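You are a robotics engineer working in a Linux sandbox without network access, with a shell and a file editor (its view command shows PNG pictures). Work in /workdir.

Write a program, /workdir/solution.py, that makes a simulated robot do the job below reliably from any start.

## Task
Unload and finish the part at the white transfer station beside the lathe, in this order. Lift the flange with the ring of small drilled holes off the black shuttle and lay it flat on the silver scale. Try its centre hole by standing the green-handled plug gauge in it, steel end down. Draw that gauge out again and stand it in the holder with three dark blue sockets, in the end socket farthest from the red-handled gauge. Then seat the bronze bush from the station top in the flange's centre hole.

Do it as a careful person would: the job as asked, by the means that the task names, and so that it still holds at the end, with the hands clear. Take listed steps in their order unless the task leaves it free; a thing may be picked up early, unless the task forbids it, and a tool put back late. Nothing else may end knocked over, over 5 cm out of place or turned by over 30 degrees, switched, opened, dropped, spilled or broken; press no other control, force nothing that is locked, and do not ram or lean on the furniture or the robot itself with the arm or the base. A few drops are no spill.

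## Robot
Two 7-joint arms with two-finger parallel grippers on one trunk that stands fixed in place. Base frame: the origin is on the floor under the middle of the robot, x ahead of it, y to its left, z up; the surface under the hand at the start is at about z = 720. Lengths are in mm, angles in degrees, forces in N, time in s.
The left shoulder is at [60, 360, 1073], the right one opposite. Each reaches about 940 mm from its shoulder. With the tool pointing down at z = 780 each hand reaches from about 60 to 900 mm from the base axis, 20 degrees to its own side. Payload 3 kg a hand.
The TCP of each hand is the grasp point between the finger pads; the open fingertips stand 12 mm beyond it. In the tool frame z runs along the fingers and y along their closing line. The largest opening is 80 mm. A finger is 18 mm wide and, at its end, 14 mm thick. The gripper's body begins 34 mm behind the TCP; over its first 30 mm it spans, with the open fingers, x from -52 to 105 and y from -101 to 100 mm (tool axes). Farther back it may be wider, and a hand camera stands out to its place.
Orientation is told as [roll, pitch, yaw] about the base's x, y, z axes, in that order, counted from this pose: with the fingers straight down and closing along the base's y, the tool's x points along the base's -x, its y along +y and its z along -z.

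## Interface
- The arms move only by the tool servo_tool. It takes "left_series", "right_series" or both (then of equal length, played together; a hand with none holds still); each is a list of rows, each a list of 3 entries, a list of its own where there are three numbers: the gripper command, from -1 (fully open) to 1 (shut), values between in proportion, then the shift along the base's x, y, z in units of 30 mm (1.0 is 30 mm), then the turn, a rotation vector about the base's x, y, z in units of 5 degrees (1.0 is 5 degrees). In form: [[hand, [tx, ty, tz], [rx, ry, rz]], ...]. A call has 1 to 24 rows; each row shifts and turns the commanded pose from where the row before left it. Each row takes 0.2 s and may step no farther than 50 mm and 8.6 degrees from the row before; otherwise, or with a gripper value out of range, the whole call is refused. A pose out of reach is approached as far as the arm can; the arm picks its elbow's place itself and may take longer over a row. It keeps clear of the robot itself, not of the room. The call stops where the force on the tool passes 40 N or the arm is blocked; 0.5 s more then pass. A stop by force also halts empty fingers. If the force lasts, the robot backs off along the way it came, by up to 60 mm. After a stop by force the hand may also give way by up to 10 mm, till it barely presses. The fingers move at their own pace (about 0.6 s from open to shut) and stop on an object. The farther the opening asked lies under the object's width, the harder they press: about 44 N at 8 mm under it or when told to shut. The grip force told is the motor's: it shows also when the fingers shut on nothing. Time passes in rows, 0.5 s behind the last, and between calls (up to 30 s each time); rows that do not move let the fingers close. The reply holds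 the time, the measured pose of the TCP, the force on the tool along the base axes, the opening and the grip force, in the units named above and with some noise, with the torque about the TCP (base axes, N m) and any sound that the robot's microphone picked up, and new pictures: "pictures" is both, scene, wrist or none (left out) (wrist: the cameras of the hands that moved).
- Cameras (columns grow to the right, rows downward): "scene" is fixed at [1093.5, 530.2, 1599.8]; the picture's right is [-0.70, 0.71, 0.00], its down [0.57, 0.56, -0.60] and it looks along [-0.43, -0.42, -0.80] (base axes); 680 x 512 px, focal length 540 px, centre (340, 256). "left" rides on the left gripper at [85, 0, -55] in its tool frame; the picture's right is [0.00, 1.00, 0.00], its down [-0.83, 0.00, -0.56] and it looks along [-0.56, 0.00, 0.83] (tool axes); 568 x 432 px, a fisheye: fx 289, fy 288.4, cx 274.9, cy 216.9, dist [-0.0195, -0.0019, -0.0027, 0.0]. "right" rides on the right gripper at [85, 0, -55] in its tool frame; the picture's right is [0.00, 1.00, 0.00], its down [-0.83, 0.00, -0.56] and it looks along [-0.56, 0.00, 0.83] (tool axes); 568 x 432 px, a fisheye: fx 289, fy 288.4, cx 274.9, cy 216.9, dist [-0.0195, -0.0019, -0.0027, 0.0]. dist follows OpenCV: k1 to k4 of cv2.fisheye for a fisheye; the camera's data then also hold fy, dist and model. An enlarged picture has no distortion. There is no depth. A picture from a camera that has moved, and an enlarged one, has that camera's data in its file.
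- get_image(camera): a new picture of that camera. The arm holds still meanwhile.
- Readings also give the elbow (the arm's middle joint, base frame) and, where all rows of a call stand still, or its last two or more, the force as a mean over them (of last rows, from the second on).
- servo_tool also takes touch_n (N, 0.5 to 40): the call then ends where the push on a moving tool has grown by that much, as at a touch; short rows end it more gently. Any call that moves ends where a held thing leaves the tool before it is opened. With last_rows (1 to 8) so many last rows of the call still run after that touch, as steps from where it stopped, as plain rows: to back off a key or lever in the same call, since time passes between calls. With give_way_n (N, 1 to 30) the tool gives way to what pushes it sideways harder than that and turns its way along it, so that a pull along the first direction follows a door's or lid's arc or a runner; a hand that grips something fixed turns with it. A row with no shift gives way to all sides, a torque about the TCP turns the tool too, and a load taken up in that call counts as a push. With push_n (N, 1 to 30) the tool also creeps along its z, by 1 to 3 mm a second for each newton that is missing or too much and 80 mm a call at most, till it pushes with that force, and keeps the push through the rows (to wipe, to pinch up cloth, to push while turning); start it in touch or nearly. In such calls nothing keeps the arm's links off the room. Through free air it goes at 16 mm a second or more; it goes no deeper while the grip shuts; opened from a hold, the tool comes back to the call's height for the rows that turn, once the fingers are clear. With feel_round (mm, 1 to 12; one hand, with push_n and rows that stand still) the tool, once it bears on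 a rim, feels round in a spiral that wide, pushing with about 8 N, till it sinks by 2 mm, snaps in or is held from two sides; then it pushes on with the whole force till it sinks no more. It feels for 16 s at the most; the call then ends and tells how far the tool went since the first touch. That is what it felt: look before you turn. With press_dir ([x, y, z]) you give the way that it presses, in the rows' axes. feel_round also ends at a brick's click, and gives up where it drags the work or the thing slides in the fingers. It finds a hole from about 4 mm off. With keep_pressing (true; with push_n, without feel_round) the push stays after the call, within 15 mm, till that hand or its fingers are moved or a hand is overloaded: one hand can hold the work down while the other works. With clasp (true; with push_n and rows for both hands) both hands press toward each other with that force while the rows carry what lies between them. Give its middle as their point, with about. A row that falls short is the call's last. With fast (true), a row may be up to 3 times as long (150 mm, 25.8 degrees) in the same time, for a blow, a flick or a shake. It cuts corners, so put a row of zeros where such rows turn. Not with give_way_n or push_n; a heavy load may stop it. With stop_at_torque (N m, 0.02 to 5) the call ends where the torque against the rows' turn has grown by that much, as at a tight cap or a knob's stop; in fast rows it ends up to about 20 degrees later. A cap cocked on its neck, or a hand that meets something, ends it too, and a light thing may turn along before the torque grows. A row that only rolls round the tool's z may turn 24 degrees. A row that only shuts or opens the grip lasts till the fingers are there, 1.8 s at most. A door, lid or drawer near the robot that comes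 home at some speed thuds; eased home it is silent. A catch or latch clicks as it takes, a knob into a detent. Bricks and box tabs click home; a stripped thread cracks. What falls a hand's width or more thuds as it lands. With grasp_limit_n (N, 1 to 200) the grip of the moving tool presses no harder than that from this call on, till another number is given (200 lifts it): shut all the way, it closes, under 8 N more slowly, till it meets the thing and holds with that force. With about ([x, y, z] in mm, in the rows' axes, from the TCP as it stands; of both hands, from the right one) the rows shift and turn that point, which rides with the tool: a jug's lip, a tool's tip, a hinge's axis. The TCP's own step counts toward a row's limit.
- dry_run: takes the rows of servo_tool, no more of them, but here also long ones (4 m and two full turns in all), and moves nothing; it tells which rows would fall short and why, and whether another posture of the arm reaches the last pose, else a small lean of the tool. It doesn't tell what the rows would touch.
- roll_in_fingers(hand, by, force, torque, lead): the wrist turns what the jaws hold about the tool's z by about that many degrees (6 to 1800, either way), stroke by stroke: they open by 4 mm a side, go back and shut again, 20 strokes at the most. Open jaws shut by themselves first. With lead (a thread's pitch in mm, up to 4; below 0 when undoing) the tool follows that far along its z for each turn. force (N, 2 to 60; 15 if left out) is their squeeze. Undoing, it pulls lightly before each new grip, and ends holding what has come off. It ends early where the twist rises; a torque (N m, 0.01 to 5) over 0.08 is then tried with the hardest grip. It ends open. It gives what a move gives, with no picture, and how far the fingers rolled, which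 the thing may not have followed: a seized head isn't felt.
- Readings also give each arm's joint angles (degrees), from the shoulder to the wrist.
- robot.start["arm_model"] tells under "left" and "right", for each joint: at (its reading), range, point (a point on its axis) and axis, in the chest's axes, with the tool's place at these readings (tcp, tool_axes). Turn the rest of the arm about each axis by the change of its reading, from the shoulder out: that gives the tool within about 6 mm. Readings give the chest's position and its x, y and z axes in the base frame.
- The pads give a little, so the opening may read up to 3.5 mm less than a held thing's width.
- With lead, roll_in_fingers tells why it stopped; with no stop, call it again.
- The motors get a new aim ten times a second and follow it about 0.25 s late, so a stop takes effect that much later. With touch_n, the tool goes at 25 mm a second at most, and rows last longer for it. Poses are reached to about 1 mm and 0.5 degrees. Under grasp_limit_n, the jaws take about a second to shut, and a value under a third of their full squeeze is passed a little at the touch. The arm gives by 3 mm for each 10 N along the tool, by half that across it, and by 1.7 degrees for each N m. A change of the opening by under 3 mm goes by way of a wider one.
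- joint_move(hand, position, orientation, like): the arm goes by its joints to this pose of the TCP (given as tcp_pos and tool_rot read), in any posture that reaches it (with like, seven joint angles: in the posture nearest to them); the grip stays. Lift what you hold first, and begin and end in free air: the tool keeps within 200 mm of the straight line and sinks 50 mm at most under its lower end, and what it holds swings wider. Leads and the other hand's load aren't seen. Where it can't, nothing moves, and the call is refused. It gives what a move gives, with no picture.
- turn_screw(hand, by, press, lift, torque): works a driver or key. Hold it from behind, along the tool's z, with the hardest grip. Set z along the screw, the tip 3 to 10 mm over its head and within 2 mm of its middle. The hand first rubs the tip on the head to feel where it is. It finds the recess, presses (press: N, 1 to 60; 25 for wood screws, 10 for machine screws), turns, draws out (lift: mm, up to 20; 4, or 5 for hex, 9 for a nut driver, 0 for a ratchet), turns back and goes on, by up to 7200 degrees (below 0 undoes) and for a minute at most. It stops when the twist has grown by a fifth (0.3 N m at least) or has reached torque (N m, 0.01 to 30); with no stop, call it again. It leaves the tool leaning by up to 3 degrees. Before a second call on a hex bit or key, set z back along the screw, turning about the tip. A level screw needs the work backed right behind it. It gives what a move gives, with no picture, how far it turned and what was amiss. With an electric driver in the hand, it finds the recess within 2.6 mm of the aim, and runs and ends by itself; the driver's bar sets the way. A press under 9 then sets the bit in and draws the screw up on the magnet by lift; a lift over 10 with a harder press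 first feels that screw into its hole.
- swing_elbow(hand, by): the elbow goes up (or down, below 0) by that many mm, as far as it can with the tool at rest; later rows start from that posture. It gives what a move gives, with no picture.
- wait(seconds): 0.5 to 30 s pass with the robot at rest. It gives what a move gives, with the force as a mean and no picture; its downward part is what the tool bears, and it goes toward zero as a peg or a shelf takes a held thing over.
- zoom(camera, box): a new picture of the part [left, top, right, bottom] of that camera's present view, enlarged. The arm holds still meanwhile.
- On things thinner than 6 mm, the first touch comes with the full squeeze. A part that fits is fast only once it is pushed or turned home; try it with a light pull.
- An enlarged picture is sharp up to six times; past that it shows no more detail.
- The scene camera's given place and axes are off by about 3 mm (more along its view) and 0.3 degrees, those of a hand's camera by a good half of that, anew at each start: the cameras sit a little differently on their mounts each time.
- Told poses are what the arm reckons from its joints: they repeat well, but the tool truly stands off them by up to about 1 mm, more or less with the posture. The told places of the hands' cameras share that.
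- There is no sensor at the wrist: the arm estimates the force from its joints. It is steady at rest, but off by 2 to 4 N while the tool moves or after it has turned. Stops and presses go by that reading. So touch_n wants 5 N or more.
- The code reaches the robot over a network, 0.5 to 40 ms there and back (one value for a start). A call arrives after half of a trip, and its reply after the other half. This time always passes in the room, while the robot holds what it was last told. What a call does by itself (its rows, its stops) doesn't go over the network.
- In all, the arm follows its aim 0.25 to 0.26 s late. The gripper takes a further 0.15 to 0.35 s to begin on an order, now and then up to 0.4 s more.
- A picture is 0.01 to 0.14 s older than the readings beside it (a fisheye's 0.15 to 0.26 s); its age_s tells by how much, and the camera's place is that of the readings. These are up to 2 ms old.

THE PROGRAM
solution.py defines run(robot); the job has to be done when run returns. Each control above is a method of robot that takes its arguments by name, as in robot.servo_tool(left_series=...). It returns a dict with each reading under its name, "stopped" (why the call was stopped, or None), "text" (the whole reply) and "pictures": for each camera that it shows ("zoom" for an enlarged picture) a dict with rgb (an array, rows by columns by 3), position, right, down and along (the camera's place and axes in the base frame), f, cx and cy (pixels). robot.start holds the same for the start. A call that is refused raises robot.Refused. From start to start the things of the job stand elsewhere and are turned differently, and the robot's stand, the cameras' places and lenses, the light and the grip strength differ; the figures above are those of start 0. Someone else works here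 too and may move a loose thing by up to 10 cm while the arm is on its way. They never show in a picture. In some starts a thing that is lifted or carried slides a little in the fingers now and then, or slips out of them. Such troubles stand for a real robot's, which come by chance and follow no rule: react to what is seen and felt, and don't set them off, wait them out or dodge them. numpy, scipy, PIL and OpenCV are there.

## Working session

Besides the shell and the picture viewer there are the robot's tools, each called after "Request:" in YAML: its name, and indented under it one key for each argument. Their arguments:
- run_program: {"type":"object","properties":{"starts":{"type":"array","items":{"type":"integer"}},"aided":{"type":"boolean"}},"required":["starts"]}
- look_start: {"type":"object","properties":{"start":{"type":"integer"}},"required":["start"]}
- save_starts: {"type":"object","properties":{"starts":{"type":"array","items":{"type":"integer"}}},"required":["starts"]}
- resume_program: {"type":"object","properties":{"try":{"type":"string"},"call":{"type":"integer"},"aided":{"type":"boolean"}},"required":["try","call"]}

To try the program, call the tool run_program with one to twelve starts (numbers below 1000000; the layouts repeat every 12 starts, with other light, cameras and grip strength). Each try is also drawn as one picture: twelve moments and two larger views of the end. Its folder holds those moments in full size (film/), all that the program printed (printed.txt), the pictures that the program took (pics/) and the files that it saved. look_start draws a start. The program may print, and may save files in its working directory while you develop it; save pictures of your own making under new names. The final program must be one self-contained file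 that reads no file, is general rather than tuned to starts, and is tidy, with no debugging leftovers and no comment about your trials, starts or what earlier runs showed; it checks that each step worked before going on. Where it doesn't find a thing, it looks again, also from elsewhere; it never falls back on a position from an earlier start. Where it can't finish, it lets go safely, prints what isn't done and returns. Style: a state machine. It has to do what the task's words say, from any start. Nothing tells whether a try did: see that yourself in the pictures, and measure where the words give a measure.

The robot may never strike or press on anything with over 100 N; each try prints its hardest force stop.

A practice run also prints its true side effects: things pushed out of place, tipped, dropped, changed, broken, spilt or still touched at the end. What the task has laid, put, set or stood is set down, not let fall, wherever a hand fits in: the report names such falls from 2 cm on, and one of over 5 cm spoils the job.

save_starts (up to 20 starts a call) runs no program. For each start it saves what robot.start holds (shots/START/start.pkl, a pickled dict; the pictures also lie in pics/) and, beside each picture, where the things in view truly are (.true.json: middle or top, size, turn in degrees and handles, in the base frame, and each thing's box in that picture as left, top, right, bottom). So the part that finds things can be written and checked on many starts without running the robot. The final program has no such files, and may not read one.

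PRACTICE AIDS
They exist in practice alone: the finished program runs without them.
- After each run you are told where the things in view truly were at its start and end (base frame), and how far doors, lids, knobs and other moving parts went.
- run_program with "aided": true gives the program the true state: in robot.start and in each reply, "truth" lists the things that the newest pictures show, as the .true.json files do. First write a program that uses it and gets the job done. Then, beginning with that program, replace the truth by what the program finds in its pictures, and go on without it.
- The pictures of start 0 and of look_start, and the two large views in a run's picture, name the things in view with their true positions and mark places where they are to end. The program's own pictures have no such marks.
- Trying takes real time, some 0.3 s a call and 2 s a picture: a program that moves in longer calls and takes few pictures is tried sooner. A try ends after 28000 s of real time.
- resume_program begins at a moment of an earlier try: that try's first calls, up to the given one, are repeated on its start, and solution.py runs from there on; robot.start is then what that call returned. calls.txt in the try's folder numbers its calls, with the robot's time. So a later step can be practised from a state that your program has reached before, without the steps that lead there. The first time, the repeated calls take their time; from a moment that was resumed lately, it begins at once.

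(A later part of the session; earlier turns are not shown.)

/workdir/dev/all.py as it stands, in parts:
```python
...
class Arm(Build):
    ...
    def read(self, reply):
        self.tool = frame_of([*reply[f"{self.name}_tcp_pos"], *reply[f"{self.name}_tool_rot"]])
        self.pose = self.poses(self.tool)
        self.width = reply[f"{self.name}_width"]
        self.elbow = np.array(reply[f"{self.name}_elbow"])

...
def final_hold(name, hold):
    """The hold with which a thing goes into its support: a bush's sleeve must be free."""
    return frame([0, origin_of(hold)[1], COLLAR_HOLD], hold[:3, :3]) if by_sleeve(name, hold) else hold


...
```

```bash
cd /workdir; ls /tmp/bash_jobs.1000/681b0e703d8c; cat /tmp/bash_jobs.1000/681b0e703d8c/rc 2>/dev/null; tail -20 dev/mc_out.txt; ps aux | grep -c mc; wc -l dev/src/*; grep -n "final_hold" dev/src/*
```

```text
pid
stderr
stdout
waiter
== falls
 84 ok; 33 0>ok; 24 85>11>ok; 18 94>ok; 11 85>0>ok; 10 11>ok; 7 22>ok; 6 0>0>ok; 5 31>ok; 2 85>0>0>ok; 2 31>0>ok; 2 22>0>ok; 2 100>0>ok; 1 T>T>T>T>T>T>T>T>T>X; 1 T>85>11>ok; 1 T>22>ok; 1 R>T>22>ok; 1 R>R>R>R>31>ok; 1 R>85>85>11>ok; 1 R>11>ok; 1 N>N>X; 1 94>0>ok; 1 100>11>ok;
11 0 3 [-341 -300 16] 83 R>85>85>11>ok 58
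28 1 3 [-351 -173 16] 83 R>11>ok 29
33 1 3 [-182 -212 16] 83 T>22>ok 10
106 5 3 [-401 -224 16] 83 R>T>22>ok 64
157 8 3 [-204 -275 16] 83 T>T>T>T>T>T>T>T>T>X 33
174 9 3 [-282 -244 25] 83 T>85>11>ok 49
177 9 3 [-321 -227 16] 83 R>R>R>R>31>ok 100
208 11 3 [-373 -252 16] 83 N>N>X 34
== moves
 100 ok; 63 0>ok; 3 11>ok; 1 R>R>R>R>N>N>X; 1 N>N>X;
86 6 3 [-359 -265 14] 0 N>N>X 31
88 6 3 [-453 -215 14] 0 R>R>R>R>N>N>X 169
5
   176 dev/src/10_geometry.py
   254 dev/src/20_vision.py
   159 dev/src/30_models.py
   292 dev/src/40_bench.py
   216 dev/src/50_planning.py
   141 dev/src/60_robot.py
   391 dev/src/70_handling.py
   609 dev/src/80_job.py
  2238 total
dev/src/70_handling.py:133:def final_hold(name, hold):
dev/src/70_handling.py:318:            holds = [final_hold(self.thing, hold)]
dev/src/80_job.py:292:        hold = final_hold(self.held, self.hold)
dev/src/80_job.py:449:        self.went(arm.slide(arm.poses(ledge @ final_hold(BUSH, self.hold)), pace=4))
```

```bash
cd /workdir; cat dev/src/70_handling.py
```

```text
# ---------------------------------------------------------------- how things are taken and put

# A step takes a thing to a support, where it sinks by that depth.
Step = namedtuple("Step", "thing support depth words")
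LAY_FLANGE, TRY_BORE, STOW_GAUGE, SEAT_BUSH = STEPS = (
    Step(FLANGE, SCALE, 0.0, "lay the flange on the scale"),
    Step(GAUGE, FLANGE, BORE_MOUTH, "stand the green gauge in the flange's centre hole"),
    Step(GAUGE, HOLDER, SOCKET_TOP - SOCKET_FLOOR, "stand the green gauge in the holder"),
    Step(BUSH, FLANGE, COLLAR_SEAT, "seat the bush in the flange"),
)

# A hold is the tool's frame in the thing's frame; the fingers close along the thing's y.
Handling = namedtuple("Handling", [
    "opening",      # of the fingers, to take the thing
    "squeeze",      # of the fingers, to carry it
    "lift",         # by which it is first raised
    "widths",       # between which the fingers read when they hold it
    "load",         # the thing as spheres
    "holds",        # the usual holds, with their costs
    "makeshifts",   # holds for where there is no room for those
    "heights",      # between which a hold is still good for the job
    "pitches",      # likewise
    "leans",        # at which the thing may be let go at a stopover
    "grips",        # for when it has fallen
    "rises",        # of the tool over the gripped point
    "regrips",      # tool poses, of which one must be free where it is laid down along x
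])

# A grip is at a height along a fallen thing, with the fingers up to so far askew.
# A makeshift grip only serves to bring the thing into the open.
Grip = namedtuple("Grip", "height skew makeshift")


def pitched_holds(height, costs):
    return [(frame_of([0, 0, height, 0, pitch, 0]), cost) for pitch, cost in costs.items()]


def wreath(radius, z, count, size):
    return np.c_[ring(radius, z, count=count)[:, :3], np.full(count, size)]


HOVER, LIFT, LOW_LIFT = 45.0, 55.0, 16.0
HANDLING = {
    # One finger goes into the centre hole and the other over the rim.
    # Where the flange leans out of reach, the hand leans less than it does.
    FLANGE: Handling(
        opening=FULL_OPENING, squeeze=FULL_GRIP, lift=LIFT, widths=(70.0, 79.0),
        load=np.vstack([wreath(83, 29, 24, 8), wreath(55, 34, 8, 14), wreath(22, 11, 8, 11)]),
        holds=[(frame_of([0, side * 51.7, 21, 0, 0, 0]), 0) for side in (-1, 1)],
        makeshifts=[(frame_of([0, side * 51.3, 24.5, -side * 7, pitch, 0]), abs(pitch))
                    for side in (-1, 1) for pitch in (0, -10, 10)],
        heights=(0, 50), pitches=(-45, 45), leans=(0,), grips=[], rises=(), regrips=[]),
    GAUGE: Handling(
        opening=44.0, squeeze=FULL_GRIP, lift=LIFT, widths=(11.0, 33.0),
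        load=np.vstack([balls(16, [0], [0], [14, 26]), balls(10, [0], [0], range(46, 107, 15))]),
        holds=pitched_holds(92, {20: 0, 10: 3, 28: 3, 0: 8, 36: 10, 50: 25, -20: 25}),
        makeshifts=pitched_holds(108, {20: 0, 0: 5, 40: 10, -28: 20, 55: 25}),
        heights=(70, 112), pitches=(-30, 58), leans=(0, 94),
        grips=[Grip(101, 30, False), Grip(85, 30, False), Grip(105, 45, True), Grip(78, 45, True),
               Grip(52, 30, True), Grip(17, 15, True)],
        rises=(4.5, 7.5, 12), regrips=[[93, 0, 17, 0, 0, 0], [93, 0, 17, 0, 0, 180]]),
    # The bush is cradled: with the hand upright, its collar rests on the pads even if they lose their grip.
    # A hard squeeze would shoot it out.  If it is upside down, it is first laid on its side.
    BUSH: Handling(
        opening=52.0, squeeze=GENTLE_GRIP, lift=LOW_LIFT, widths=(22.0, 46.0), load=balls(16, [0], [0], [14]),
        holds=pitched_holds(17, {0: 0, 10: 8, 20: 10, -12: 12, -20: 16, 28: 22}),
        makeshifts=pitched_holds(30, {10: 0, 20: 0, -12: 5, -23: 8, 35: 10, 48: 20, -35: 20}),
        heights=(13, 38), pitches=(-24, 38), leans=(0, 11, 22, 31, 85, 100, 113, 180),
        grips=[Grip(26, 15, False), Grip(14, 90, True)],
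        rises=(0, 3.5, 7.5), regrips=[[26, 0, 23, 0, 36, 0], [26, 0, 23, 0, -25, 180]]),
}
PAD_SPAN = 6.0                              # how far off their middle line the pads still hold
SECOND_STOPOVER, DEAD_END = 60.0, 140.0     # what a stopover costs if it only leads to another, or nowhere
SPINS = spin(np.arange(0.0, 360.0, 10.0))
# The way into the bore: how far a plug's low edge is beyond the wall and under the mouth, and its tilt.
ENTRY_PATH = [(-5, -3, 17), (-5, 3.5, 17), (2.5, 4.5, 17), (4, 6, 11), (5.5, 6, 0), (4.7, 6, 0)]
# Where the bush stands, counted from its seat, while the fingers shift up to this height of it.
LEDGE, COLLAR_HOLD = frame([27, 0, COLLAR_SEAT]), 28.0

# A way tells which arm takes the thing in which pose, how it then holds it, and in which pose it
# puts it on which support (None for a stopover on the station top), tilting it to which side;
# also in which direction the hand leaves the pick.
Way = namedtuple("Way", "cost arm pick hold put support side out", defaults=[np.inf, *[None] * 6, UP])


def cheapest(ways):
    return min(ways, key=lambda way: way.cost, default=Way())


def alike(tools, pose):
    """Whether the fingers would stand much as they do in a pose."""
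    other = frame_of(pose)
    return ((np.linalg.norm(origin_of(tools) - origin_of(other), axis=-1) < 12)
            & (np.abs(tools[:, :3, 1] @ other[:3, 1]) > 0.9))


def tightness(room):
    return np.where(room < LEAST_ROOM, np.inf, (30.0 - room).clip(0) ** 2 / 20)


def has_fallen(name, place):
    return name != FLANGE and slant(axis_of(place)) > 12


def on_end(axis):
    return abs(axis[2]) > 0.94


def suited(grip, axis):
    """A bush that stands on either end is gripped near its top, from any side."""
    return grip._replace(height=BUSH_TOP / 2 + 8 * axis[2], skew=90) if on_end(axis) else grip


def tools_at(point, rises, asides, aheads, rolls, pitches, yaws):
    points = point + np.outer(rises, UP) + asides[:, None] * heading(yaws + 90) + aheads[:, None] * heading(yaws)
    return frame_of(np.c_[points, rolls, pitches, yaws])


def level_across(tools):
    return unit(tools[:, :3, 1] * [1, 1, 0])


def off_pads(tools, offsets, deepest):
    """By how much one pad of a rolled hand would miss an upright bush that is at these offsets from the TCP."""
    stagger = COLLAR_RADIUS * np.abs(level_across(tools)[:, None] @ tools[:, :3, :3])[:, 0]
    return np.maximum(np.abs(offsets[:, 0]) + stagger[:, 0] - PAD_SPAN, offsets[:, 2] + stagger[:, 2] - deepest).clip(0)


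def by_sleeve(name, hold):
    return name == BUSH and origin_of(hold)[2] < COLLAR_HOLD - 3


def final_hold(name, hold):
    """The hold with which a thing goes into its support: a bush's sleeve must be free."""
    return frame([0, origin_of(hold)[1], COLLAR_HOLD], hold[:3, :3]) if by_sleeve(name, hold) else hold


def load_of(name, hold):
    load = HANDLING[name].load
    return np.c_[carry_points(np.linalg.inv(hold), load[:, :3]), load[:, 3]]


def leaned(name, angle):
    """The frame of a thing that touches the ground leaning about its y."""
    place = frame(np.zeros(3), turn([0, angle, 0]))
    return frame(-UP * carry_points(place, MODELS[name].hull)[:, 2].min()) @ place if angle else place


def off_ground(tool):
    """A tool's frame over the ground, raised a little if the fingers would reach into it."""
    fingers = finger_balls(FULL_OPENING / 2)
    lowest = np.min(carry_points(tool, fingers[:, :3])[:, 2] - fingers[:, 3])
    return frame(UP * np.clip(2 - lowest, 0, 12)) @ tool


def lined_up(axis, point, height, tool):
    """The hold on a thing: the fingers centre the gripped point, and line the thing up unless it stands on end."""
    across = tool[:3, 1]
    point = point + across * (across @ (origin_of(tool) - point))
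    if on_end(axis):
        across = unit(across - (across @ axis) * axis)
    elif abs(axis @ across) > 0.71:
        axis, across = across * np.sign(axis @ across), unit(np.cross(UP, across))
    else:
        axis = unit(axis - (axis @ across) * across)
    return np.linalg.inv(frame(point - height * axis, np.c_[np.cross(across, axis), across, axis])) @ tool


def entry(side, ahead, depth, tilt):
    """A plug's frame, counted from the bore's mouth, as it leans over its low edge to one side along y."""
    return (frame([0, side * ahead, -depth])
            @ turned_about([0, side * PLUG_RADIUS, 0], turn([-side * tilt, 0, 0])))


def scale_margin(points):
    """How far a hub at these points of the scale's frame is from the edge, and from a tare key at either end."""
    edge_gap = np.min(SCALE_HALF - np.abs(points[..., :2]), axis=-1)
    key_gap = np.minimum(apart(points, TARE_KEY), apart(-points, TARE_KEY)) - 25
    return np.minimum(edge_gap, key_gap) - HUB_RADIUS


def seat_of(step, places):
    """Where the step's thing belongs."""
    if step.support == SCALE:
        return places[SCALE] @ frame(UP * SCALE_TOP)
    if step.support == FLANGE:
        return places[FLANGE] @ frame(UP * (BORE_MOUTH - step.depth))
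    ends = sockets(places[HOLDER])[::2]
    return ends[apart(origin_of(ends), origin_of(places[RED_GAUGE])).argmax()]


class Options:
    """The ways to take a step's thing and to put it down, as things stand.

    The first arm is preferred, and poses near those that have failed are not.
    """

    def __init__(self, bench, step, arms, failed):
        self.bench, self.step, self.arms, self.failed = bench, step, arms, failed
        self.thing, self.handling = step.thing, HANDLING[step.thing]

    def planner(self, arm, hold=None, support=None):
        beneath = {None: (), HOLDER: (HOLDER,)}.get(support, (FLANGE, SCALE))
        load = NO_LOAD if hold is None else load_of(self.thing, hold)
        return Planner(arm, self.bench.obstacles(self.thing, *beneath), self.handling.opening, load, down=True)

    def best_pose(self, planner, frames, costs, holds, yaw, limit=np.inf):
        """Choose one of a thing's frames, with room for all the holds; give the first hold's pose there."""
        tools = frames @ holds[0]
        poses = planner.build.poses(tools)
        costs = (costs + 0.02 * np.abs(poses[:, 5] - yaw) + 25 * np.abs(tools[:, 2, 1])
                 + sum(30 * alike(tools, pose) for pose in self.failed)
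                 + np.where(slant(-axis_of(tools)) > 70, np.inf, 0))
        bound = costs + tightness(planner.build.posture(poses).slack)
        order = np.argsort(bound)[:np.sum(bound < limit)]
        for first in range(0, len(order), 500):
            batch = order[first:first + 500]
            live = batch[planner.room(poses[batch]) >= LEAST_ROOM]
            if len(live):
                break
        else:
            return None, np.inf
        poses = poses[live]
        passes = [raised(poses, height) for height in (0.0, LIFT / 2, LIFT)]
        passes += [planner.build.poses(frames[live] @ hold) for hold in holds[1:]]
        room = np.min([planner.room(each) for each in passes], axis=0)
        roofed = np.min([planner.room(raised(poses, height)) for height in (90, 130)], axis=0) < 0
        totals = costs[live] + tightness(room) + 6 * roofed
        return poses[totals.argmin()], totals.min()

    def upright_picks(self, arm, place, holds):
        for hold, cost in holds:
            pose, cost = self.best_pose(self.planner(arm), place @ SPINS, cost, [hold], arm.aim[5])
            if cost < np.inf:
                yield Way(cost, arm, pose, hold)

    def free_picks(self, arm, place, grip):
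        """Picks from any side, for a thing that has fallen or is hemmed in."""
        axis = axis_of(place)
        grip = suited(grip, axis)
        point = origin_of(place) + grip.height * axis
        swings = self.thing == GAUGE and not grip.makeshift
        loose = [(0, -5, 5), (0, -6, 6), (0, -12, 12, -24, 24)] if grip.makeshift else [[0]] * 3
        rises, asides, aheads, rolls, skews, flips = combinations(
            self.handling.rises, *loose, range(-grip.skew, grip.skew + 1, 15), (0, 180)).T
        costs = rises ** 2 / 4 + np.abs(asides) + 2 * np.abs(aheads) + (not on_end(axis)) * wrap(skews, 90) ** 2 / 30
        costs[swings & (rises > 10)] = np.inf
        planner = self.planner(arm)
        for pitch in (0, 15, -15, 30, -27, 43, -42):
            tools = tools_at(point, rises, asides, aheads, rolls, pitch + 0 * rolls, bearing(axis) + flips + skews)
            pose, cost = self.best_pose(planner, tools, costs + 0.3 * abs(pitch), [np.eye(4)], arm.aim[5])
            if cost < (np.inf if grip.makeshift else 60):
                yield Way(cost, arm, pose, lined_up(UP if swings else axis, point, grip.height, frame_of(pose)))

    def rubbing(self, place, outs):
        """By how much the thing would crowd its neighbours on each of these ways out."""
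        middle, radius = bounds(self.thing, place)
        points = middle + np.linspace(0, HOVER, 8)[:, None, None] * outs
        gaps = [solid.distance(points) for solid in self.bench.solids(self.thing) + self.bench.fixed([BASE_PLATE])]
        return np.max([gap[0].clip(max=radius) - 1 - gap.min(axis=0) for gap in gaps], axis=0).clip(0)

    def narrow_picks(self, arm, place, grip):
        """The roomiest picks that a random search finds, for where there is hardly room for any.

        It varies where the pads meet the thing and how the hand is turned; a bush may also be drawn out aslant.
        """
        axis, is_bush = axis_of(place), self.thing == BUSH
        grip = suited(grip, axis)
        deepest = max(*self.handling.rises, FINGERTIP - 3)
        spans = np.linspace(0, max(HOVER, self.handling.lift), 4)
        spread = np.array([PAD_SPAN, 6, 8, 26, 54, grip.skew, 4 * on_end(axis), 87 * is_bush])
        planner, random = self.planner(arm), np.random.default_rng(len(self.failed))
        for yaw in bearing(axis), bearing(-axis):
            middle = np.array([0, 0, deepest - 8, 0, 12, yaw, grip.height, 0])
            trials = random.uniform(-1, 1, (5000, len(spread)))
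            for scatter in np.outer(np.geomspace(0.15, 0.03, 14), [3, 3, 3, 1, 0.6, 0.5, 3, 1.5]):
                offsets, angles, heights, leans = np.hsplit(middle + spread * trials, (3, 6, 7))
                points = origin_of(place) + heights * axis
                tools = frame_of(np.c_[points, angles]) @ frame(-offsets)
                poses, outs = arm.poses(tools), turn(leans * level_across(tools)) @ UP
                room = np.min([planner.room(shifted(poses, span * outs)) for span in spans], axis=0)
                room -= 3 * (on_end(axis) * off_pads(tools, offsets, deepest) + is_bush * self.rubbing(place, outs))
                order = np.argsort(sum(2 * alike(tools, pose) for pose in self.failed) - room)
                best = trials[order[:20]]
                trials = np.vstack([best, random.normal(best.repeat(20, axis=0), scatter).clip(-1, 1)])
            k = order[0]
            if room[k] > NARROW_ROOM:
                hold = lined_up(axis, points[k], heights[k], tools[k])
                yield Way(100 - 10 * min(room[k], 8), arm, poses[k], hold, out=outs[k])

    def picks(self, place, makeshift=False):
        """The ways to take the thing."""
        holds = self.handling.makeshifts if makeshift else self.handling.holds
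        picks, fallen = [], has_fallen(self.thing, place)
        for rank, arm in enumerate(self.arms):
            ways = [] if fallen else list(self.upright_picks(arm, place, holds))
            if fallen or (makeshift and self.thing == BUSH and not ways):
                ways = [way for grip in self.handling.grips if grip.makeshift == makeshift
                        for way in self.free_picks(arm, place, grip)]
            picks += [way._replace(cost=way.cost + 4 * rank) for way in ways]
        return picks

    def to_support(self, way):
        step, hold = self.step, way.hold
        _, _, height, roll, pitch, _ = pose_of(hold)
        if (axis_of(hold)[2] > 0 or abs(roll) > (20 if self.thing == FLANGE else 10)
                or height != np.clip(height, *self.handling.heights)
                or pitch != np.clip(pitch, *self.handling.pitches)):
            return
        points = np.zeros((1, 3))
        if step.support == SCALE:
            points = lattice(range(-60, 61, 6), range(-84, 85, 6))
            points = points[scale_margin(points) > -10]
        frames = (seat_of(step, self.bench.places) @ frame(points)[:, None] @ SPINS).reshape(-1, 4, 4)
        costs = np.repeat(2 * apart(points, (0, 0)) - 3 * scale_margin(points).clip(max=0), len(SPINS))
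        planner = self.planner(way.arm, hold, step.support)
        for side in (-1, 1) if step.support == FLANGE else (0,):
            holds = [final_hold(self.thing, hold)]
            if side:
                holds.append(frame(UP * step.depth) @ entry(side, *ENTRY_PATH[2]) @ holds[0])
            if by_sleeve(self.thing, hold):
                holds.append(LEDGE @ hold)
            pose, cost = self.best_pose(planner, frames, costs, holds, way.pick[5])
            if cost < np.inf:
                put = way.arm.poses(frame_of(pose) @ np.linalg.inv(holds[0]) @ hold)
                yield way._replace(cost=way.cost + cost, put=put, support=step.support, side=side)

    def direct(self, picks):
        return cheapest(way for pick in picks for way in self.to_support(pick))

    def open_spots(self, near):
        """Places on the open part of the station top, each turned every way, and their costs."""
        grid = lattice(range(-440, 101, 30), range(-335, -109, 25))
        points = carry_points(self.bench.station, grid)
        solids = self.bench.solids(self.thing) + self.bench.fixed([BASE_PLATE])
        room = np.min([grid[:, 1] - STATION_Y[0],
                       *(solid.distance(points + UP * height) for solid in solids for height in (5, 45))], axis=0)
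        costs = 0.01 * apart(points, near) + 0.5 * (70 - room).clip(0)
        best = [k for k in np.argsort(costs) if room[k] > 28][:60]
        return frame(points[best])[:, None] @ SPINS, costs[best, None]

    def onward_costs(self, spots, lying):
        """What it would cost to take the thing up again from each spot, and to go on with it."""
        def taking(arm, hold):
            poses = arm.poses(spots @ hold).reshape(-1, 6)
            return tightness(self.planner(arm).room(poses)).reshape(-1, len(SPINS))

        if lying:
            return np.min([taking(arm, frame_of(pose)) for arm in self.arms for pose in self.handling.regrips], axis=0)
        costs = np.full(spots.shape[:2], np.inf)
        for arm in self.arms:
            ways = (self.direct([Way(cost, arm, arm.aim, hold)]) for hold, cost in self.handling.holds)
            for way in itertools.islice((way for way in ways if way.cost < np.inf), 4):
                costs = np.minimum(costs, way.cost + taking(arm, way.hold).min(axis=1, keepdims=True))
        return costs.clip(max=costs.min() + SECOND_STOPOVER)

    def stopover(self, picks, dead_end):
        """The best way to a place on the station top; one from which there is no way on costs that much."""
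        spots, spot_costs = self.open_spots(picks[0].pick)
        best, onward = Way(), {}
        for lean, pick, flip in itertools.product(self.handling.leans, picks, (0, 180)):
            lying, least = 45 < lean < 135, pick.cost + 3 * lean
            if least >= best.cost or not len(spots):
                continue
            if lying not in onward:
                onward[lying] = (spot_costs + self.onward_costs(spots, lying).clip(max=dead_end)).ravel()
            hold = off_ground(leaned(self.thing, lean) @ spin(flip) @ pick.hold)
            pose, cost = self.best_pose(self.planner(pick.arm, pick.hold), spots.reshape(-1, 4, 4),
                                        least + onward[lying], [hold], pick.pick[5], best.cost)
            best = cheapest([best, pick._replace(cost=cost, put=pose, support=None, side=0)])
        return best

    def best_way(self, picks, dead_end=np.inf):
        """Straight to the support if that can be done, else to a place from which it can."""
        way = self.direct(picks)
        if way.cost == np.inf and picks:
            way = self.stopover(sorted(picks, key=lambda pick: pick.cost)[:20], dead_end)
        return way

    def way_from(self, place):
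        """The best way with a usual hold, else with a makeshift one, else with the least of room."""
        upside_down = slant(axis_of(place)) > 135
        way = self.best_way(self.picks(place), DEAD_END if upside_down else np.inf)
        if way.cost == np.inf:
            way = self.best_way(self.picks(place, makeshift=True))
        if way.cost == np.inf and (self.thing == BUSH or has_fallen(self.thing, place)):
            way = self.best_way([pick for arm in self.arms for grip in self.handling.grips if grip.makeshift
                                 for pick in self.narrow_picks(arm, place, grip)])
        return way
```

```bash
cd /workdir; sed -n 1,330p dev/src/80_job.py
```

```text
# ---------------------------------------------------------------- the job

SETBACKS_ALLOWED, VAIN_PLANS_ALLOWED = 30, 6
SAG_ROOM = 12.0
# Slips of a held thing: how far it has swung about the fingers' closing line, slid aside and sagged.
SLIGHT_SLIPS = combinations(range(-6, 7, 3), [0], (-1.2, 0, 1.2))
SMALL_SLIPS = np.vstack([combinations(range(-24, 25, 8), [0], range(-7, 29, 7)),
                         combinations((-10, 0, 10), (-12, -6, 6, 12), (-5, 0, 5))])
LARGE_SLIPS = combinations(range(-96, 97, 12), (-8, 0, 8), range(-10, 21, 10))
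# A finger or a plug that has missed the bore is tried at these shifts along the camera's view.
RETRY_SHIFTS = (0.0, 0.8, -0.8, 0.0, 1.6, -1.6)
LOOKOUT_HEIGHT = STATION_TOP + 255.0
LOOKOUTS = np.array([[-400, -120, 0], [-400, 80, 0], [-100, 40, 0], [-60, -240, 0], [-400, -330, 0]])


def slipped(place, tool, slips):
    across = tool[:3, 1]
    return [turned_about(origin_of(tool), turn(swing * across)) @ frame(aside * np.cross(across, UP) - sag * UP) @ place
            for swing, aside, sag in slips]


class Cell:
    """The robot at the station: it looks, and moves its arms clear of what it has seen."""

    def __init__(self, robot):
        self.robot = robot
        self.arms = [Arm(robot, name) for name in ("left", "right")]
        self.eyes = {arm: Camera(robot, arm.name, arm) for arm in self.arms}
        self.scene = Camera(robot, "scene")
        self.bench = Bench()
        self.held = self.hold = None
        self.out = UP       # the direction in which the working hand gets clear

    def other(self, arm):
        return self.arms[arm is self.arms[0]]

    def nearer_arm(self, point):
        return min(self.arms, key=lambda arm: apart(arm.shoulder, point))

    def held_place(self):
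        return self.arm.tool @ np.linalg.inv(self.hold)

    @property
    def cradling(self):
        return by_sleeve(self.held, self.hold) and slant(-axis_of(self.hold)) < 40

    def check_grip(self):
        if self.held:
            least, most = HANDLING[self.held].widths
            if not least < self.arm.width < most:
                thing, self.held = self.held, None
                self.bench.forget(thing, middle_of(thing, self.held_place()))
                raise Setback(f"the {thing} is not in the fingers")

    # Moving.

    def planner(self, arm):
        other = self.other(arm)
        load = load_of(self.held, self.hold) if self.held and arm is self.arm else NO_LOAD
        if self.held == GAUGE:
            load = np.vstack([load, load + [0, 0, SAG_ROOM, 0]])
        solids = self.bench.obstacles(self.held) + other.solids(other.pose)
        return Planner(arm, solids, max(arm.width, arm.opening), load)

    def went(self, stop):
        """Check that a move has run to its end, and that what was held still is."""
        if stop and self.held:
            self.arm.play([self.arm.aim] * 2)
        self.check_grip()
        if stop:
            raise Setback(f"the arm did not get through ({stop})")

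    def travel(self, arm, goal, short=0.0):
        """Go to a pose by a free way, slowly where there is little room; maybe stop short of it."""
        planner = self.planner(arm)
        if self.cradling and arm is self.arm:
            corners = planner.level_route(arm.aim, goal, TABLE.within(self.bench.station))
        else:
            corners = planner.route(arm.aim, goal)
        if corners is None:
            raise NoWay(f"the {arm.name} arm finds no free way")
        poses = np.vstack([planner.paced(a, b) for a, b in zip(corners, corners[1:])])
        poses = poses[:np.argmax(apart(poses, goal) < short) + 1] if short else poses
        # An elbow that stands over the shoulder soon strays aside, and the arm would twist itself up.
        stride = 6 if apart(arm.posture(poses).elbow, arm.shoulder).min() < 120 else MOST_ROWS
        for part in np.array_split([*poses, poses[-1]], len(poses) // stride + 1):
            self.went(arm.play(part))
            arm.raise_elbow()
        if np.abs(arm.pose - arm.aim).max() > 3:
            arm.aim = arm.pose

    def withdraw(self, enough=ROUTE_ROOM):
        """Go straight out till the hand and what it holds have enough room, or as far as that helps."""
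        poses = shifted(self.arm.aim, np.outer(np.arange(0, 70, 5), self.out))
        best = self.planner(self.arm).room(poses).clip(max=enough).argmax()
        if best:
            self.went(self.arm.slide(poses[best], pace=4))
        self.out = UP

    def park(self, arm):
        pose = np.r_[arm.shoulder + 520 * heading(20.0 * arm.side) + 10 * UP, 0, 0, 0]
        if np.abs(arm.aim - pose).max() > 10:
            self.travel(arm, pose)

    def engage(self, arm):
        """Make this the working arm, with the other out of its way."""
        self.park(self.other(arm))
        self.arm = arm

    # Looking.

    def take(self, camera):
        blockers = [solid for arm in self.arms for solid in
                    (placed(hand_solids(arm.width), arm.tool) if arm is camera.arm else arm.solids(arm.pose))]
        return camera.take(blockers)

    def behind_load(self, view):
        if not self.held:
            return view
        view = copy.copy(view)
        view.blockers = view.blockers + placed(MODELS[self.held].solids, self.held_place())
        return view

    def glance(self, camera=None):
        """Take a view, with the working hand's camera if no other is named, and learn from it."""
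        view = self.take(camera or self.eyes[self.arm])
        if self.held and not camera:
            self.measure_hold(view)
        self.bench.review(self.behind_load(view), [name for name in MODELS if name != self.held])
        return view

    def close_up(self, view, name, places):
        if name == FLANGE:
            return view
        return self.eyes[self.arm].enlarge(view, np.vstack([outline_points(name, place) for place in places]))

    def measure_hold(self, view):
        """See how the thing sits in the fingers: it may have slid, or swung about their closing line."""
        self.went(self.arm.play([self.arm.aim]))
        bench, name, place, tool = self.bench, self.held, self.held_place(), self.arm.tool
        views = [self.close_up(view, name, [place])]
        fit = unless_outdone(bench.track(views, name, place, 4, SETTLED),
                             bench.track(views, name, place, 8, LOOSE), 0.12 if name == FLANGE else 0.05)
        for enough, slips in (SURE_SCORE, SMALL_SLIPS), (SURE_SCORE - 0.1, LARGE_SLIPS):
            if fit.score > enough:
                break
            guesses = slipped(place, tool, slips)
            views = [self.close_up(view, name, guesses)]
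            rough = best_fit(bench.measure(views, name, guess, 5, PINCHED) for guess in guesses
                             if bench.exposure(view, name, guess) > 0.3)
            fit = unless_outdone(fit, bench.track(views, name, rough.frame, 4, LOOSE), 0.1)
        if name != FLANGE and KEEP_SCORE < fit.score < 0.9:
            # The outline may have caught on a neighbouring edge.
            guesses = slipped(fit.frame, tool, SLIGHT_SLIPS)
            fit = unless_outdone(fit, best_fit(bench.measure(views, name, guess, 1, LOOSE) for guess in guesses), 0.03)
        if fit.score > FIND_SCORE:
            self.hold = np.linalg.inv(untwisted(fit.frame, place)) @ tool

    def inspect(self, name, view):
        """Measure a thing that is close to the working hand."""
        place = self.bench.places[name]
        detail = self.close_up(view, name, [place])
        fit = self.bench.examine(self.behind_load(detail), name, place)
        if fit.score < KEEP_SCORE:
            self.bench.missing.add(name)
            raise Setback(f"the {name} is not where it was seen")
        self.bench.note(name, fit.frame, detail.grain(origin_of(place)))
        return self.bench.places[name]

    def look_over(self, point, yaw=None):
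        """Look down on a point from above all that stands on the station."""
        yaw = self.arm.aim[5] if yaw is None else yaw
        backs, yaws = combinations([0, 70, 140, 210], yaw + np.arange(-270, 271, 15)).T
        spots = np.r_[point[:2], LOOKOUT_HEIGHT] - backs[:, None] * heading(yaws)
        poses = np.c_[spots, 0 * yaws, 0 * yaws, yaws]
        costs = 3 * tightness(self.planner(self.arm).room(poses)) + 0.4 * backs + 0.3 * np.abs(yaws - yaw)
        if costs.min() < np.inf:
            self.travel(self.arm, poses[costs.argmin()])
        return self.glance()

    def search(self, names):
        """Look for those of the things that are missing: where they were, then all over the station."""
        def lost():
            return [name for name in names if name in self.bench.missing and name != self.held]

        if lost():
            self.glance(self.scene)
        points = [self.bench.last_seen[name] for name in lost() if name in self.bench.last_seen]
        points += list(carry_points(self.bench.station, LOOKOUTS))
        for point in points:
            if lost():
                self.engage(self.arm if self.held else self.nearer_arm(point))
                self.look_over(point)
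            if lost():
                self.glance(self.scene)
        if lost() and not self.held:
            self.park(self.arm)
            view = self.glance(self.scene)
            for point in points:
                self.bench.review(self.scene.enlarge(view, point + ring(230, 50)[:, :3]), lost())
        if lost():
            raise Setback(f"not found: {', '.join(lost())}")


class Job(Cell):
    """The state machine.  Each state is a method that returns the next state."""

    def __init__(self, robot):
        super().__init__(robot)
        self.steps = list(STEPS)
        self.setbacks = Counter()
        self.failed_poses = []
        self.misses = self.vain_plans = 0
        self.surveyed = self.centred = False
        self.way = self.rest = None

    def run(self):
        state = self.survey
        while state:
            try:
                state = state()
            except (Setback, self.robot.Refused) as setback:
                print(f"Setback while going to {self.step.words}: {setback}.")
                state = self.retry(self.recover)

    def retry(self, state):
        self.setbacks[self.step] += 1
        hopeless = self.setbacks[self.step] > SETBACKS_ALLOWED or self.vain_plans > VAIN_PLANS_ALLOWED
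        return self.give_up if hopeless else state

    @property
    def step(self):
        return self.steps[0] if self.steps else STEPS[-1]

    @property
    def options(self):
        return Options(self.bench, self.step, [self.arm, self.other(self.arm)], self.failed_poses)

    @property
    def depth(self):
        return self.step.depth if self.way.support else 0.0

    @property
    def retry_shift(self):
        return RETRY_SHIFTS[self.misses % len(RETRY_SHIFTS)]

    def find_things(self):
        self.search([self.step.thing, self.step.support] + [RED_GAUGE] * (self.step is STOW_GAUGE))

    def in_hand(self):
        return [Way(0.0, self.arm, self.arm.aim, self.hold)]

    def best_way(self):
        self.find_things()
        if self.held:
            return self.options.best_way(self.in_hand(), DEAD_END)
        return self.options.way_from(self.bench.places[self.step.thing])

    def choose_way(self):
        way = self.best_way()
        if way.cost == np.inf:
            self.vain_plans += 1
            self.bench.missing.update([self.step.thing, self.step.support])
            raise Setback(f"no hand can take the {self.step.thing} there")
        self.way, self.vain_plans = way, 0
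        self.engage(way.arm)

    def travel_near(self, pose, offset, short=0.0):
        """Go to an offset from a pose; if there is no way to it, another pose is preferred next time."""
        try:
            self.travel(self.arm, shifted(pose, offset), short)
        except NoWay:
            self.failed_poses.append(pose)
            raise

    def is_done(self, step):
        place = self.bench.places[step.thing]
        miss = origin_of(np.linalg.inv(seat_of(step, self.bench.places)) @ place)
        on_seat = scale_margin(miss) > -14 if step is LAY_FLANGE else np.hypot(*miss[:2]) < 7
        return on_seat and abs(miss[2]) < 5 and slant(axis_of(place)) < (5 if step is LAY_FLANGE else 10)

    def sight_home(self):
        """Look at what is held and at its resting place; give the pose that brings them together."""
        view = self.glance()
        if self.depth:
            self.inspect(self.way.support, view)
            self.rest = frame(origin_of(seat_of(self.step, self.bench.places)), self.rest[:3, :3])
        home = self.arm.poses(self.rest @ self.hold)
        if Planner.length(home, self.way.put) > 20:
            raise Setback(f"the {self.held} has slid, or its resting place has moved")
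        hold = final_hold(self.held, self.hold)
        self.check_room(self.arm.poses(self.rest @ hold)[None], hold, self.way.support)
        return home

    def check_room(self, poses, hold=None, support=None):
        if self.options.planner(self.arm.as_it_stands(), hold, support).room(poses).min() < 0:
            self.failed_poses.append(poses[-1])
            raise Setback(f"there is too little room at the {support or self.step.thing}")

    def check_straddle(self, gap):
        """The open fingers barely span the flange: one may land beside the bore, or tip the flange by its rim."""
        place = self.bench.places[FLANGE]
        if gap < 3:
            fit = self.bench.track([self.take(self.eyes[self.arm])], FLANGE, place, 8, LOOSE)
            if fit.score > KEEP_SCORE and slant(axis_of(np.linalg.inv(place) @ fit.frame)) < 6:
                self.misses = 0
                return
        side = np.sign(origin_of(self.way.hold)[1])
        inner_tip = origin_of(self.way.hold @ frame([0, -side * FULL_OPENING / 2, FINGERTIP - gap]))
        beside_bore = abs(inner_tip[2] - BORE_MOUTH) < 3.5
        self.arm.trim += side * (-0.8 if beside_bore else 0.8)
        self.misses += 1
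        raise Setback("a finger landed on the flange")

    # The states.

    def survey(self):
        """Find the station and the things on it."""
        views = [self.take(camera) for camera in (self.scene, *self.eyes.values())]
        for arm, yaw in itertools.product(self.arms, (-20, 15, -55)):
            if self.bench.find_station(views):
                break
            self.engage(arm)
            self.travel(arm, np.r_[arm.shoulder + 520 * heading(yaw * arm.side) + 30 * UP, 0, 0, yaw * arm.side])
            views = [self.take(camera) for camera in (self.scene, self.eyes[arm])]
        if self.bench.station is None:
            print("The station was not found.")
            return self.give_up
        middle = carry_points(self.bench.station, np.array([[-260.0, -100.0, 0.0]]))[0]
```

```bash
cd /workdir; sed -n 330,609p dev/src/80_job.py
```

```text
        middle = carry_points(self.bench.station, np.array([[-260.0, -100.0, 0.0]]))[0]
        self.engage(self.nearer_arm(middle))
        overview = self.look_over(middle, bearing(self.bench.station[:3, 0]) - 90 * self.arm.side)
        fit = self.bench.fit_station([overview, *views[1:]], self.bench.station, STANDING, 48, 24)
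        if fit.score > KEEP_SCORE:
            self.bench.station = fit.frame
        self.scene.correct(self.bench.station, self.bench.fit_station(views[:1], self.bench.station, SHIFTED, 24, 24))
        for view in views[::-1]:
            self.bench.review(view, [name for name in MODELS if name in self.bench.missing])
        self.surveyed = True
        return self.locate

    def locate(self):
        """See where the step's things are now, and choose a hand and a hold."""
        way = self.best_way()
        point = self.bench.last_seen[self.step.thing]
        if way.cost == np.inf or self.setbacks[self.step]:
            self.engage(way.arm or self.nearer_arm(point))
            self.look_over(point, self.arm.aim[5] + 60 * (self.setbacks[self.step] % 3 - 1))
        elif apart(way.arm.pose, way.pick) > 60:
            self.engage(way.arm)
            self.look_over(point, way.pick[5])
        if self.step.support == FLANGE and not self.is_done(LAY_FLANGE):
            self.steps.insert(0, LAY_FLANGE)
            return self.retry(self.verify)
        if self.step.thing != FLANGE and self.is_done(self.step):
            return self.verify
        self.choose_way()
        return self.approach

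    def approach(self):
        """Bring the open fingers over the thing, and measure it from there."""
        thing, arm, way = self.step.thing, self.arm, self.way
        expected = self.bench.places[thing]
        arm.set_fingers(HANDLING[thing].opening)
        self.travel_near(way.pick, HOVER * way.out)
        seen = untwisted(self.inspect(thing, self.glance()), expected)
        if self.is_done(self.step) and thing != FLANGE:
            return self.verify
        pose = arm.poses(seen @ np.linalg.inv(expected) @ frame_of(way.pick))
        if has_fallen(thing, expected):
            pose[3:5] = way.pick[3:5]
        if Planner.length(pose, way.pick) > 25 or axis_of(seen) @ axis_of(expected) < 0.95:
            raise Setback(f"the {thing} is not where it was seen")
        self.check_room(np.linspace(arm.aim, pose, 8))
        self.way = way._replace(pick=pose)
        return self.grip

    def grip(self):
        """Lower the fingers round the thing and shut them."""
        thing, arm, pose = self.step.thing, self.arm, self.way.pick
        place = self.bench.places[thing]
        self.out = self.way.out
        way_in = 25 * self.out
        if thing == FLANGE:
            way_in = -30 * axis_of(frame_of(pose))
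            pose = shifted(pose, frame_of(pose)[:3, :2] @ [self.retry_shift, arm.trim])
        self.failed_poses.append(pose)
        self.went(arm.slide(shifted(pose, 1.5 * way_in)))
        self.went(arm.settle(shifted(pose, way_in)))
        arrived = arm.feel(pose, within=4)
        if thing == FLANGE:
            self.check_straddle(np.linalg.norm(arm.pose[:3] - pose[:3]))
        if not arrived:
            raise Setback(f"the fingers met something before they were round the {thing}")
        arm.set_fingers(0.0, HANDLING[thing].squeeze)
        self.held, self.hold = thing, self.way.hold
        self.check_grip()
        self.failed_poses.pop()
        hanging = thing == GAUGE and slant(axis_of(self.held_place())) < 5
        return self.swing_up if hanging and has_fallen(thing, place) else self.lift

    def swing_up(self):
        """Raise the handle of a fallen gauge in a light grip, so that it swings upright on its plug."""
        arm, place = self.arm, self.bench.places[GAUGE]
        hinge = unit(np.cross(axis_of(place), UP))
        pivot = origin_of(place) - PLUG_RADIUS * np.cross(hinge, axis_of(place))
        spoke = arm.pose[:3] - 4 * UP - pivot
        arc = turn(np.outer(np.linspace(0, slant(axis_of(place)), 36), hinge)) @ spoke - spoke
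        paths = [shifted(arm.aim, arc * [share, share, 1.03]) for share in (0.9, 0.5, 0.0)]
        planner = self.options.planner(arm)
        arm.set_fingers(0.0, LIGHT_GRIP)
        self.went(arm.play(max(paths, key=lambda path: min(planner.room(path[4:]).min(), 10))))
        arm.set_fingers(0.0)
        return self.lift

    def lift(self):
        """Lift the thing clear, and see how it is held."""
        height = HANDLING[self.held].lift
        span = min(height / self.out[2], max(height, HOVER))
        self.went(self.arm.slide(shifted(self.arm.aim, span * self.out), pace=4))
        self.out = UP
        self.bench.forget(self.held, self.arm.pose[:3])
        self.glance()
        return self.carry

    def carry(self):
        """Bring the thing over its resting place, with a look ahead on the way."""
        for short in (150.0, 0.0):
            self.choose_way()
            self.withdraw(LEAST_ROOM)
            self.travel_near(self.way.put, UP * (self.depth + LOW_LIFT if self.held == BUSH else LIFT), short)
            if short:
                self.glance(self.scene)
                self.glance()
        self.rest = frame_of(self.way.put) @ np.linalg.inv(self.hold)
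        return self.shift_grip if self.depth and by_sleeve(self.held, self.hold) else self.align

    def shift_grip(self):
        """Stand the bush beside the bore, and take it by the collar, which leaves its sleeve free."""
        self.sight_home()
        arm, ledge = self.arm, self.rest @ LEDGE
        pose = arm.poses(ledge @ self.hold)
        self.went(arm.settle(raised(pose, 8)))
        stands = arm.feel(raised(pose, -3), within=7)
        self.went(None if stands else "the bush met something")
        arm.set_fingers(2 * COLLAR_RADIUS + 8)
        self.held = None
        self.bench.note(BUSH, ledge)
        self.went(arm.slide(arm.poses(ledge @ final_hold(BUSH, self.hold)), pace=4))
        arm.set_fingers(0.0)
        self.held, self.hold = BUSH, np.linalg.inv(ledge) @ arm.tool
        self.way = self.way._replace(put=arm.poses(self.rest @ self.hold))
        self.went(arm.slide(raised(arm.aim, 6), pace=3))
        return self.align

    def align(self):
        """Line the thing up just over its resting place, by sight."""
        arm, way = self.arm, self.way
        for _ in range(4):
            goal = raised(self.sight_home(), self.depth + 6)
            miss = np.linalg.norm(goal[:3] - arm.pose[:3])
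            self.went(arm.settle(goal))
            if miss < 2.5 or not self.depth:
                break
        return self.check_scale if way.support == SCALE else self.enter if way.side else self.lower

    def check_scale(self):
        """Make sure that the scale is still under the flange; else go back to where it can be seen."""
        place = self.bench.places[SCALE]
        views = [self.behind_load(self.take(camera)) for camera in (self.eyes[self.arm], self.scene)]
        fit = self.bench.track(views, SCALE, place)
        there = fit.score > FIND_SCORE and apart(origin_of(fit.frame), origin_of(place)) < 8
        if not there and self.setbacks[self.step] < 4:
            self.bench.missing.add(SCALE)
            self.went(self.arm.slide(raised(self.way.put, LIFT)))
            self.travel(self.arm, self.way.pick)
            raise Setback("the scale is not where it was seen")
        return self.lower

    def enter(self):
        """Dip the edge of the tilted thing into the bore, and right it against the bore's wall."""
        arm = self.arm
        mouth = self.rest @ frame([self.retry_shift, 0, self.depth])
        stages = np.vstack([np.linspace(a, b, 9) for a, b in zip(ENTRY_PATH, ENTRY_PATH[1:])])
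        poses = [arm.poses(mouth @ entry(self.way.side, *stage) @ self.hold) for stage in stages]
        arm.set_fingers(0.0, FULL_GRIP)
        self.went(arm.settle(poses[0]))
        self.went(arm.play(poses))
        if arm.pose[2] > arm.aim[2] + 2.2:
            self.misses += 1
            raise Setback(f"the {self.held} stands on the edge of the bore")
        self.misses = 0
        return self.lower

    def lower(self):
        """Lower the thing until it bears on its support, or is well inside it."""
        arm = self.arm
        home = arm.poses(self.rest @ self.hold)
        margin = max(self.depth - 9, 6)
        # With the bush, the fingertips meet the flange before it is home.
        arm.feel(raised(arm.aim, home[2] - 8 - arm.aim[2]), within=8 + (margin if self.held == BUSH else 6),
                 forces=(10, 14, 19))
        self.check_grip()
        if arm.pose[2] > home[2] + margin:
            self.failed_poses.append(self.way.put)
            raise Setback(f"the {self.held} does not go down")
        if self.way.side:
            dragged = frame((origin_of(self.held_place()) - origin_of(self.rest)) * [1, 1, 0])
            self.rest = dragged @ self.rest
            self.bench.note(FLANGE, dragged @ self.bench.places[FLANGE])
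        return self.release

    def release(self):
        """Let go, and draw the fingers clear."""
        arm, thing = self.arm, self.held
        if self.depth:
            self.went(arm.slide(raised(arm.aim, 1.5)))
        arm.set_fingers(HANDLING[thing].opening)
        self.held = None
        self.bench.note(thing, self.rest if slant(axis_of(self.rest)) > 40 else frame(origin_of(self.rest)))
        if thing == BUSH and self.way.support:
            return self.press_home
        self.went(arm.slide(raised(arm.aim, HOVER), pace=5))
        if self.way.support:
            return self.verify
        self.glance()
        return self.retry(self.locate)

    def press_home(self):
        """Push the bush down with the fingertips until its collar bears."""
        arm = self.arm
        self.went(arm.slide(raised(arm.aim, 20), pace=5))
        arm.set_fingers(12.0)
        tip = carry_points(arm.tool, FINGERTIP * UP[None])[0]
        self.went(arm.slide(shifted(arm.aim, (origin_of(self.rest) - tip) * [1, 1, 0])))
        arm.feel(raised(arm.aim, origin_of(self.rest)[2] + BUSH_TOP - 6 - tip[2]), within=8, forces=(14, 20))
        self.went(arm.slide(raised(arm.aim, HOVER - 10)))
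        arm.set_fingers(FULL_OPENING)
        return self.verify

    def verify(self):
        """Check that the thing rests by itself where it should."""
        step = self.step
        self.robot.wait(seconds=1.5)
        if step is LAY_FLANGE:
            self.bench.missing.add(SCALE)
            self.inspect(FLANGE, self.look_over(self.bench.last_seen[FLANGE]))
        else:
            view = self.glance()
            self.inspect(step.thing, view)
            self.inspect(step.support, view)
        self.find_things()
        if not self.is_done(step):
            raise Setback(f"the {step.thing} does not rest where it should")
        if step is LAY_FLANGE and not self.centred and self.can_centre():
            self.centred = True
            return self.locate
        print(f"Done: {step.words}.")
        del self.steps[:1]
        return self.locate if self.steps else self.finish

    def can_centre(self):
        """Whether a new hold would bring the flange clearly nearer to the middle of the scale."""
        way = self.options.direct(self.options.picks(self.bench.places[FLANGE]))
        if way.cost == np.inf:
            return False
        scale, flange = (origin_of(self.bench.places[name]) for name in (SCALE, FLANGE))
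        return apart(origin_of(frame_of(way.put) @ np.linalg.inv(way.hold)), scale) < apart(flange, scale) - 20

    def recover(self):
        """Get clear, and take the step up again."""
        if not self.held:
            self.arm.set_fingers(max(self.arm.opening, HANDLING[self.step.thing].opening))
        self.withdraw()
        return self.carry if self.held else self.locate if self.surveyed else self.survey

    def finish(self):
        """Get clear, and see that all is still as it was left."""
        self.look_over(self.bench.last_seen[FLANGE])
        self.park(self.arm)
        self.glance(self.scene)
        self.steps = [step for step in (STOW_GAUGE, SEAT_BUSH) if not self.is_done(step)]
        if self.steps:
            raise Setback(f"the {self.step.thing} seems to have been moved")
        print("The job is done.")

    def give_up(self):
        """Set down what is held, get clear, and tell what is left."""
        arm, troubles = self.arm, (Setback, self.robot.Refused)
        if self.held:
            with contextlib.suppress(*troubles):
                self.withdraw()
                way = self.options.stopover(self.in_hand(), 0.0)
                if way.cost < np.inf:
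                    self.travel(arm, raised(way.put, HOVER))
        if self.held:
            with contextlib.suppress(*troubles):
                arm.feel(raised(arm.aim, STATION_TOP - arm.aim[2]), within=0)
            self.bench.note(self.held, self.held_place())
            self.held = None
        with contextlib.suppress(*troubles):
            arm.set_fingers(max(arm.opening, HANDLING[self.step.thing].opening))
            self.withdraw()
            self.park(arm)
        print("Not done: " + "; ".join(step.words for step in self.steps) + ".")


def run(robot):
    Job(robot).run()
```

```bash
cd /workdir; python3 - <<'E'
p='dev/src/80_job.py'
s=open(p).read()
s=s.replace("        hold = final_hold(self.held, self.hold)\n","        hold = final_hold(self.held, self.hold) if self.depth else self.hold\n")
open(p,'w').write(s)
E
grep -n "final_hold" dev/src/80_job.py; cat dev/runmc.sh; ps aux | grep python | head; nproc
```

```text
292:        hold = final_hold(self.held, self.hold) if self.depth else self.hold
449:        self.went(arm.slide(arm.poses(ledge @ final_hold(BUSH, self.hold)), pace=4))
#!/bin/bash
# runmc.sh name [ids]
cd /workdir/dev; export OMP_NUM_THREADS=1 OPENBLAS_NUM_THREADS=1; n=$1; shift
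python3 mc8.py 0 $n.pkl "$@" > $n.0.txt 2>&1 & sleep 1; python3 mc8.py 1 $n.pkl "$@" > $n.1.txt 2>&1; wait
echo == $n; cat $n.?.txt | awk '{print substr($(NF-1),1,20)}' | sort | uniq -c | sort -rn | tr '\n' ';' | tr -s ' '; echo; cat $n.?.txt | grep "[A-Z]" | sort -n | tr -d , | cut -c1-110 | head -40
agent    20254  0.0  0.0   4320  2696 ?        S    20:20   0:00 grep python
2
```

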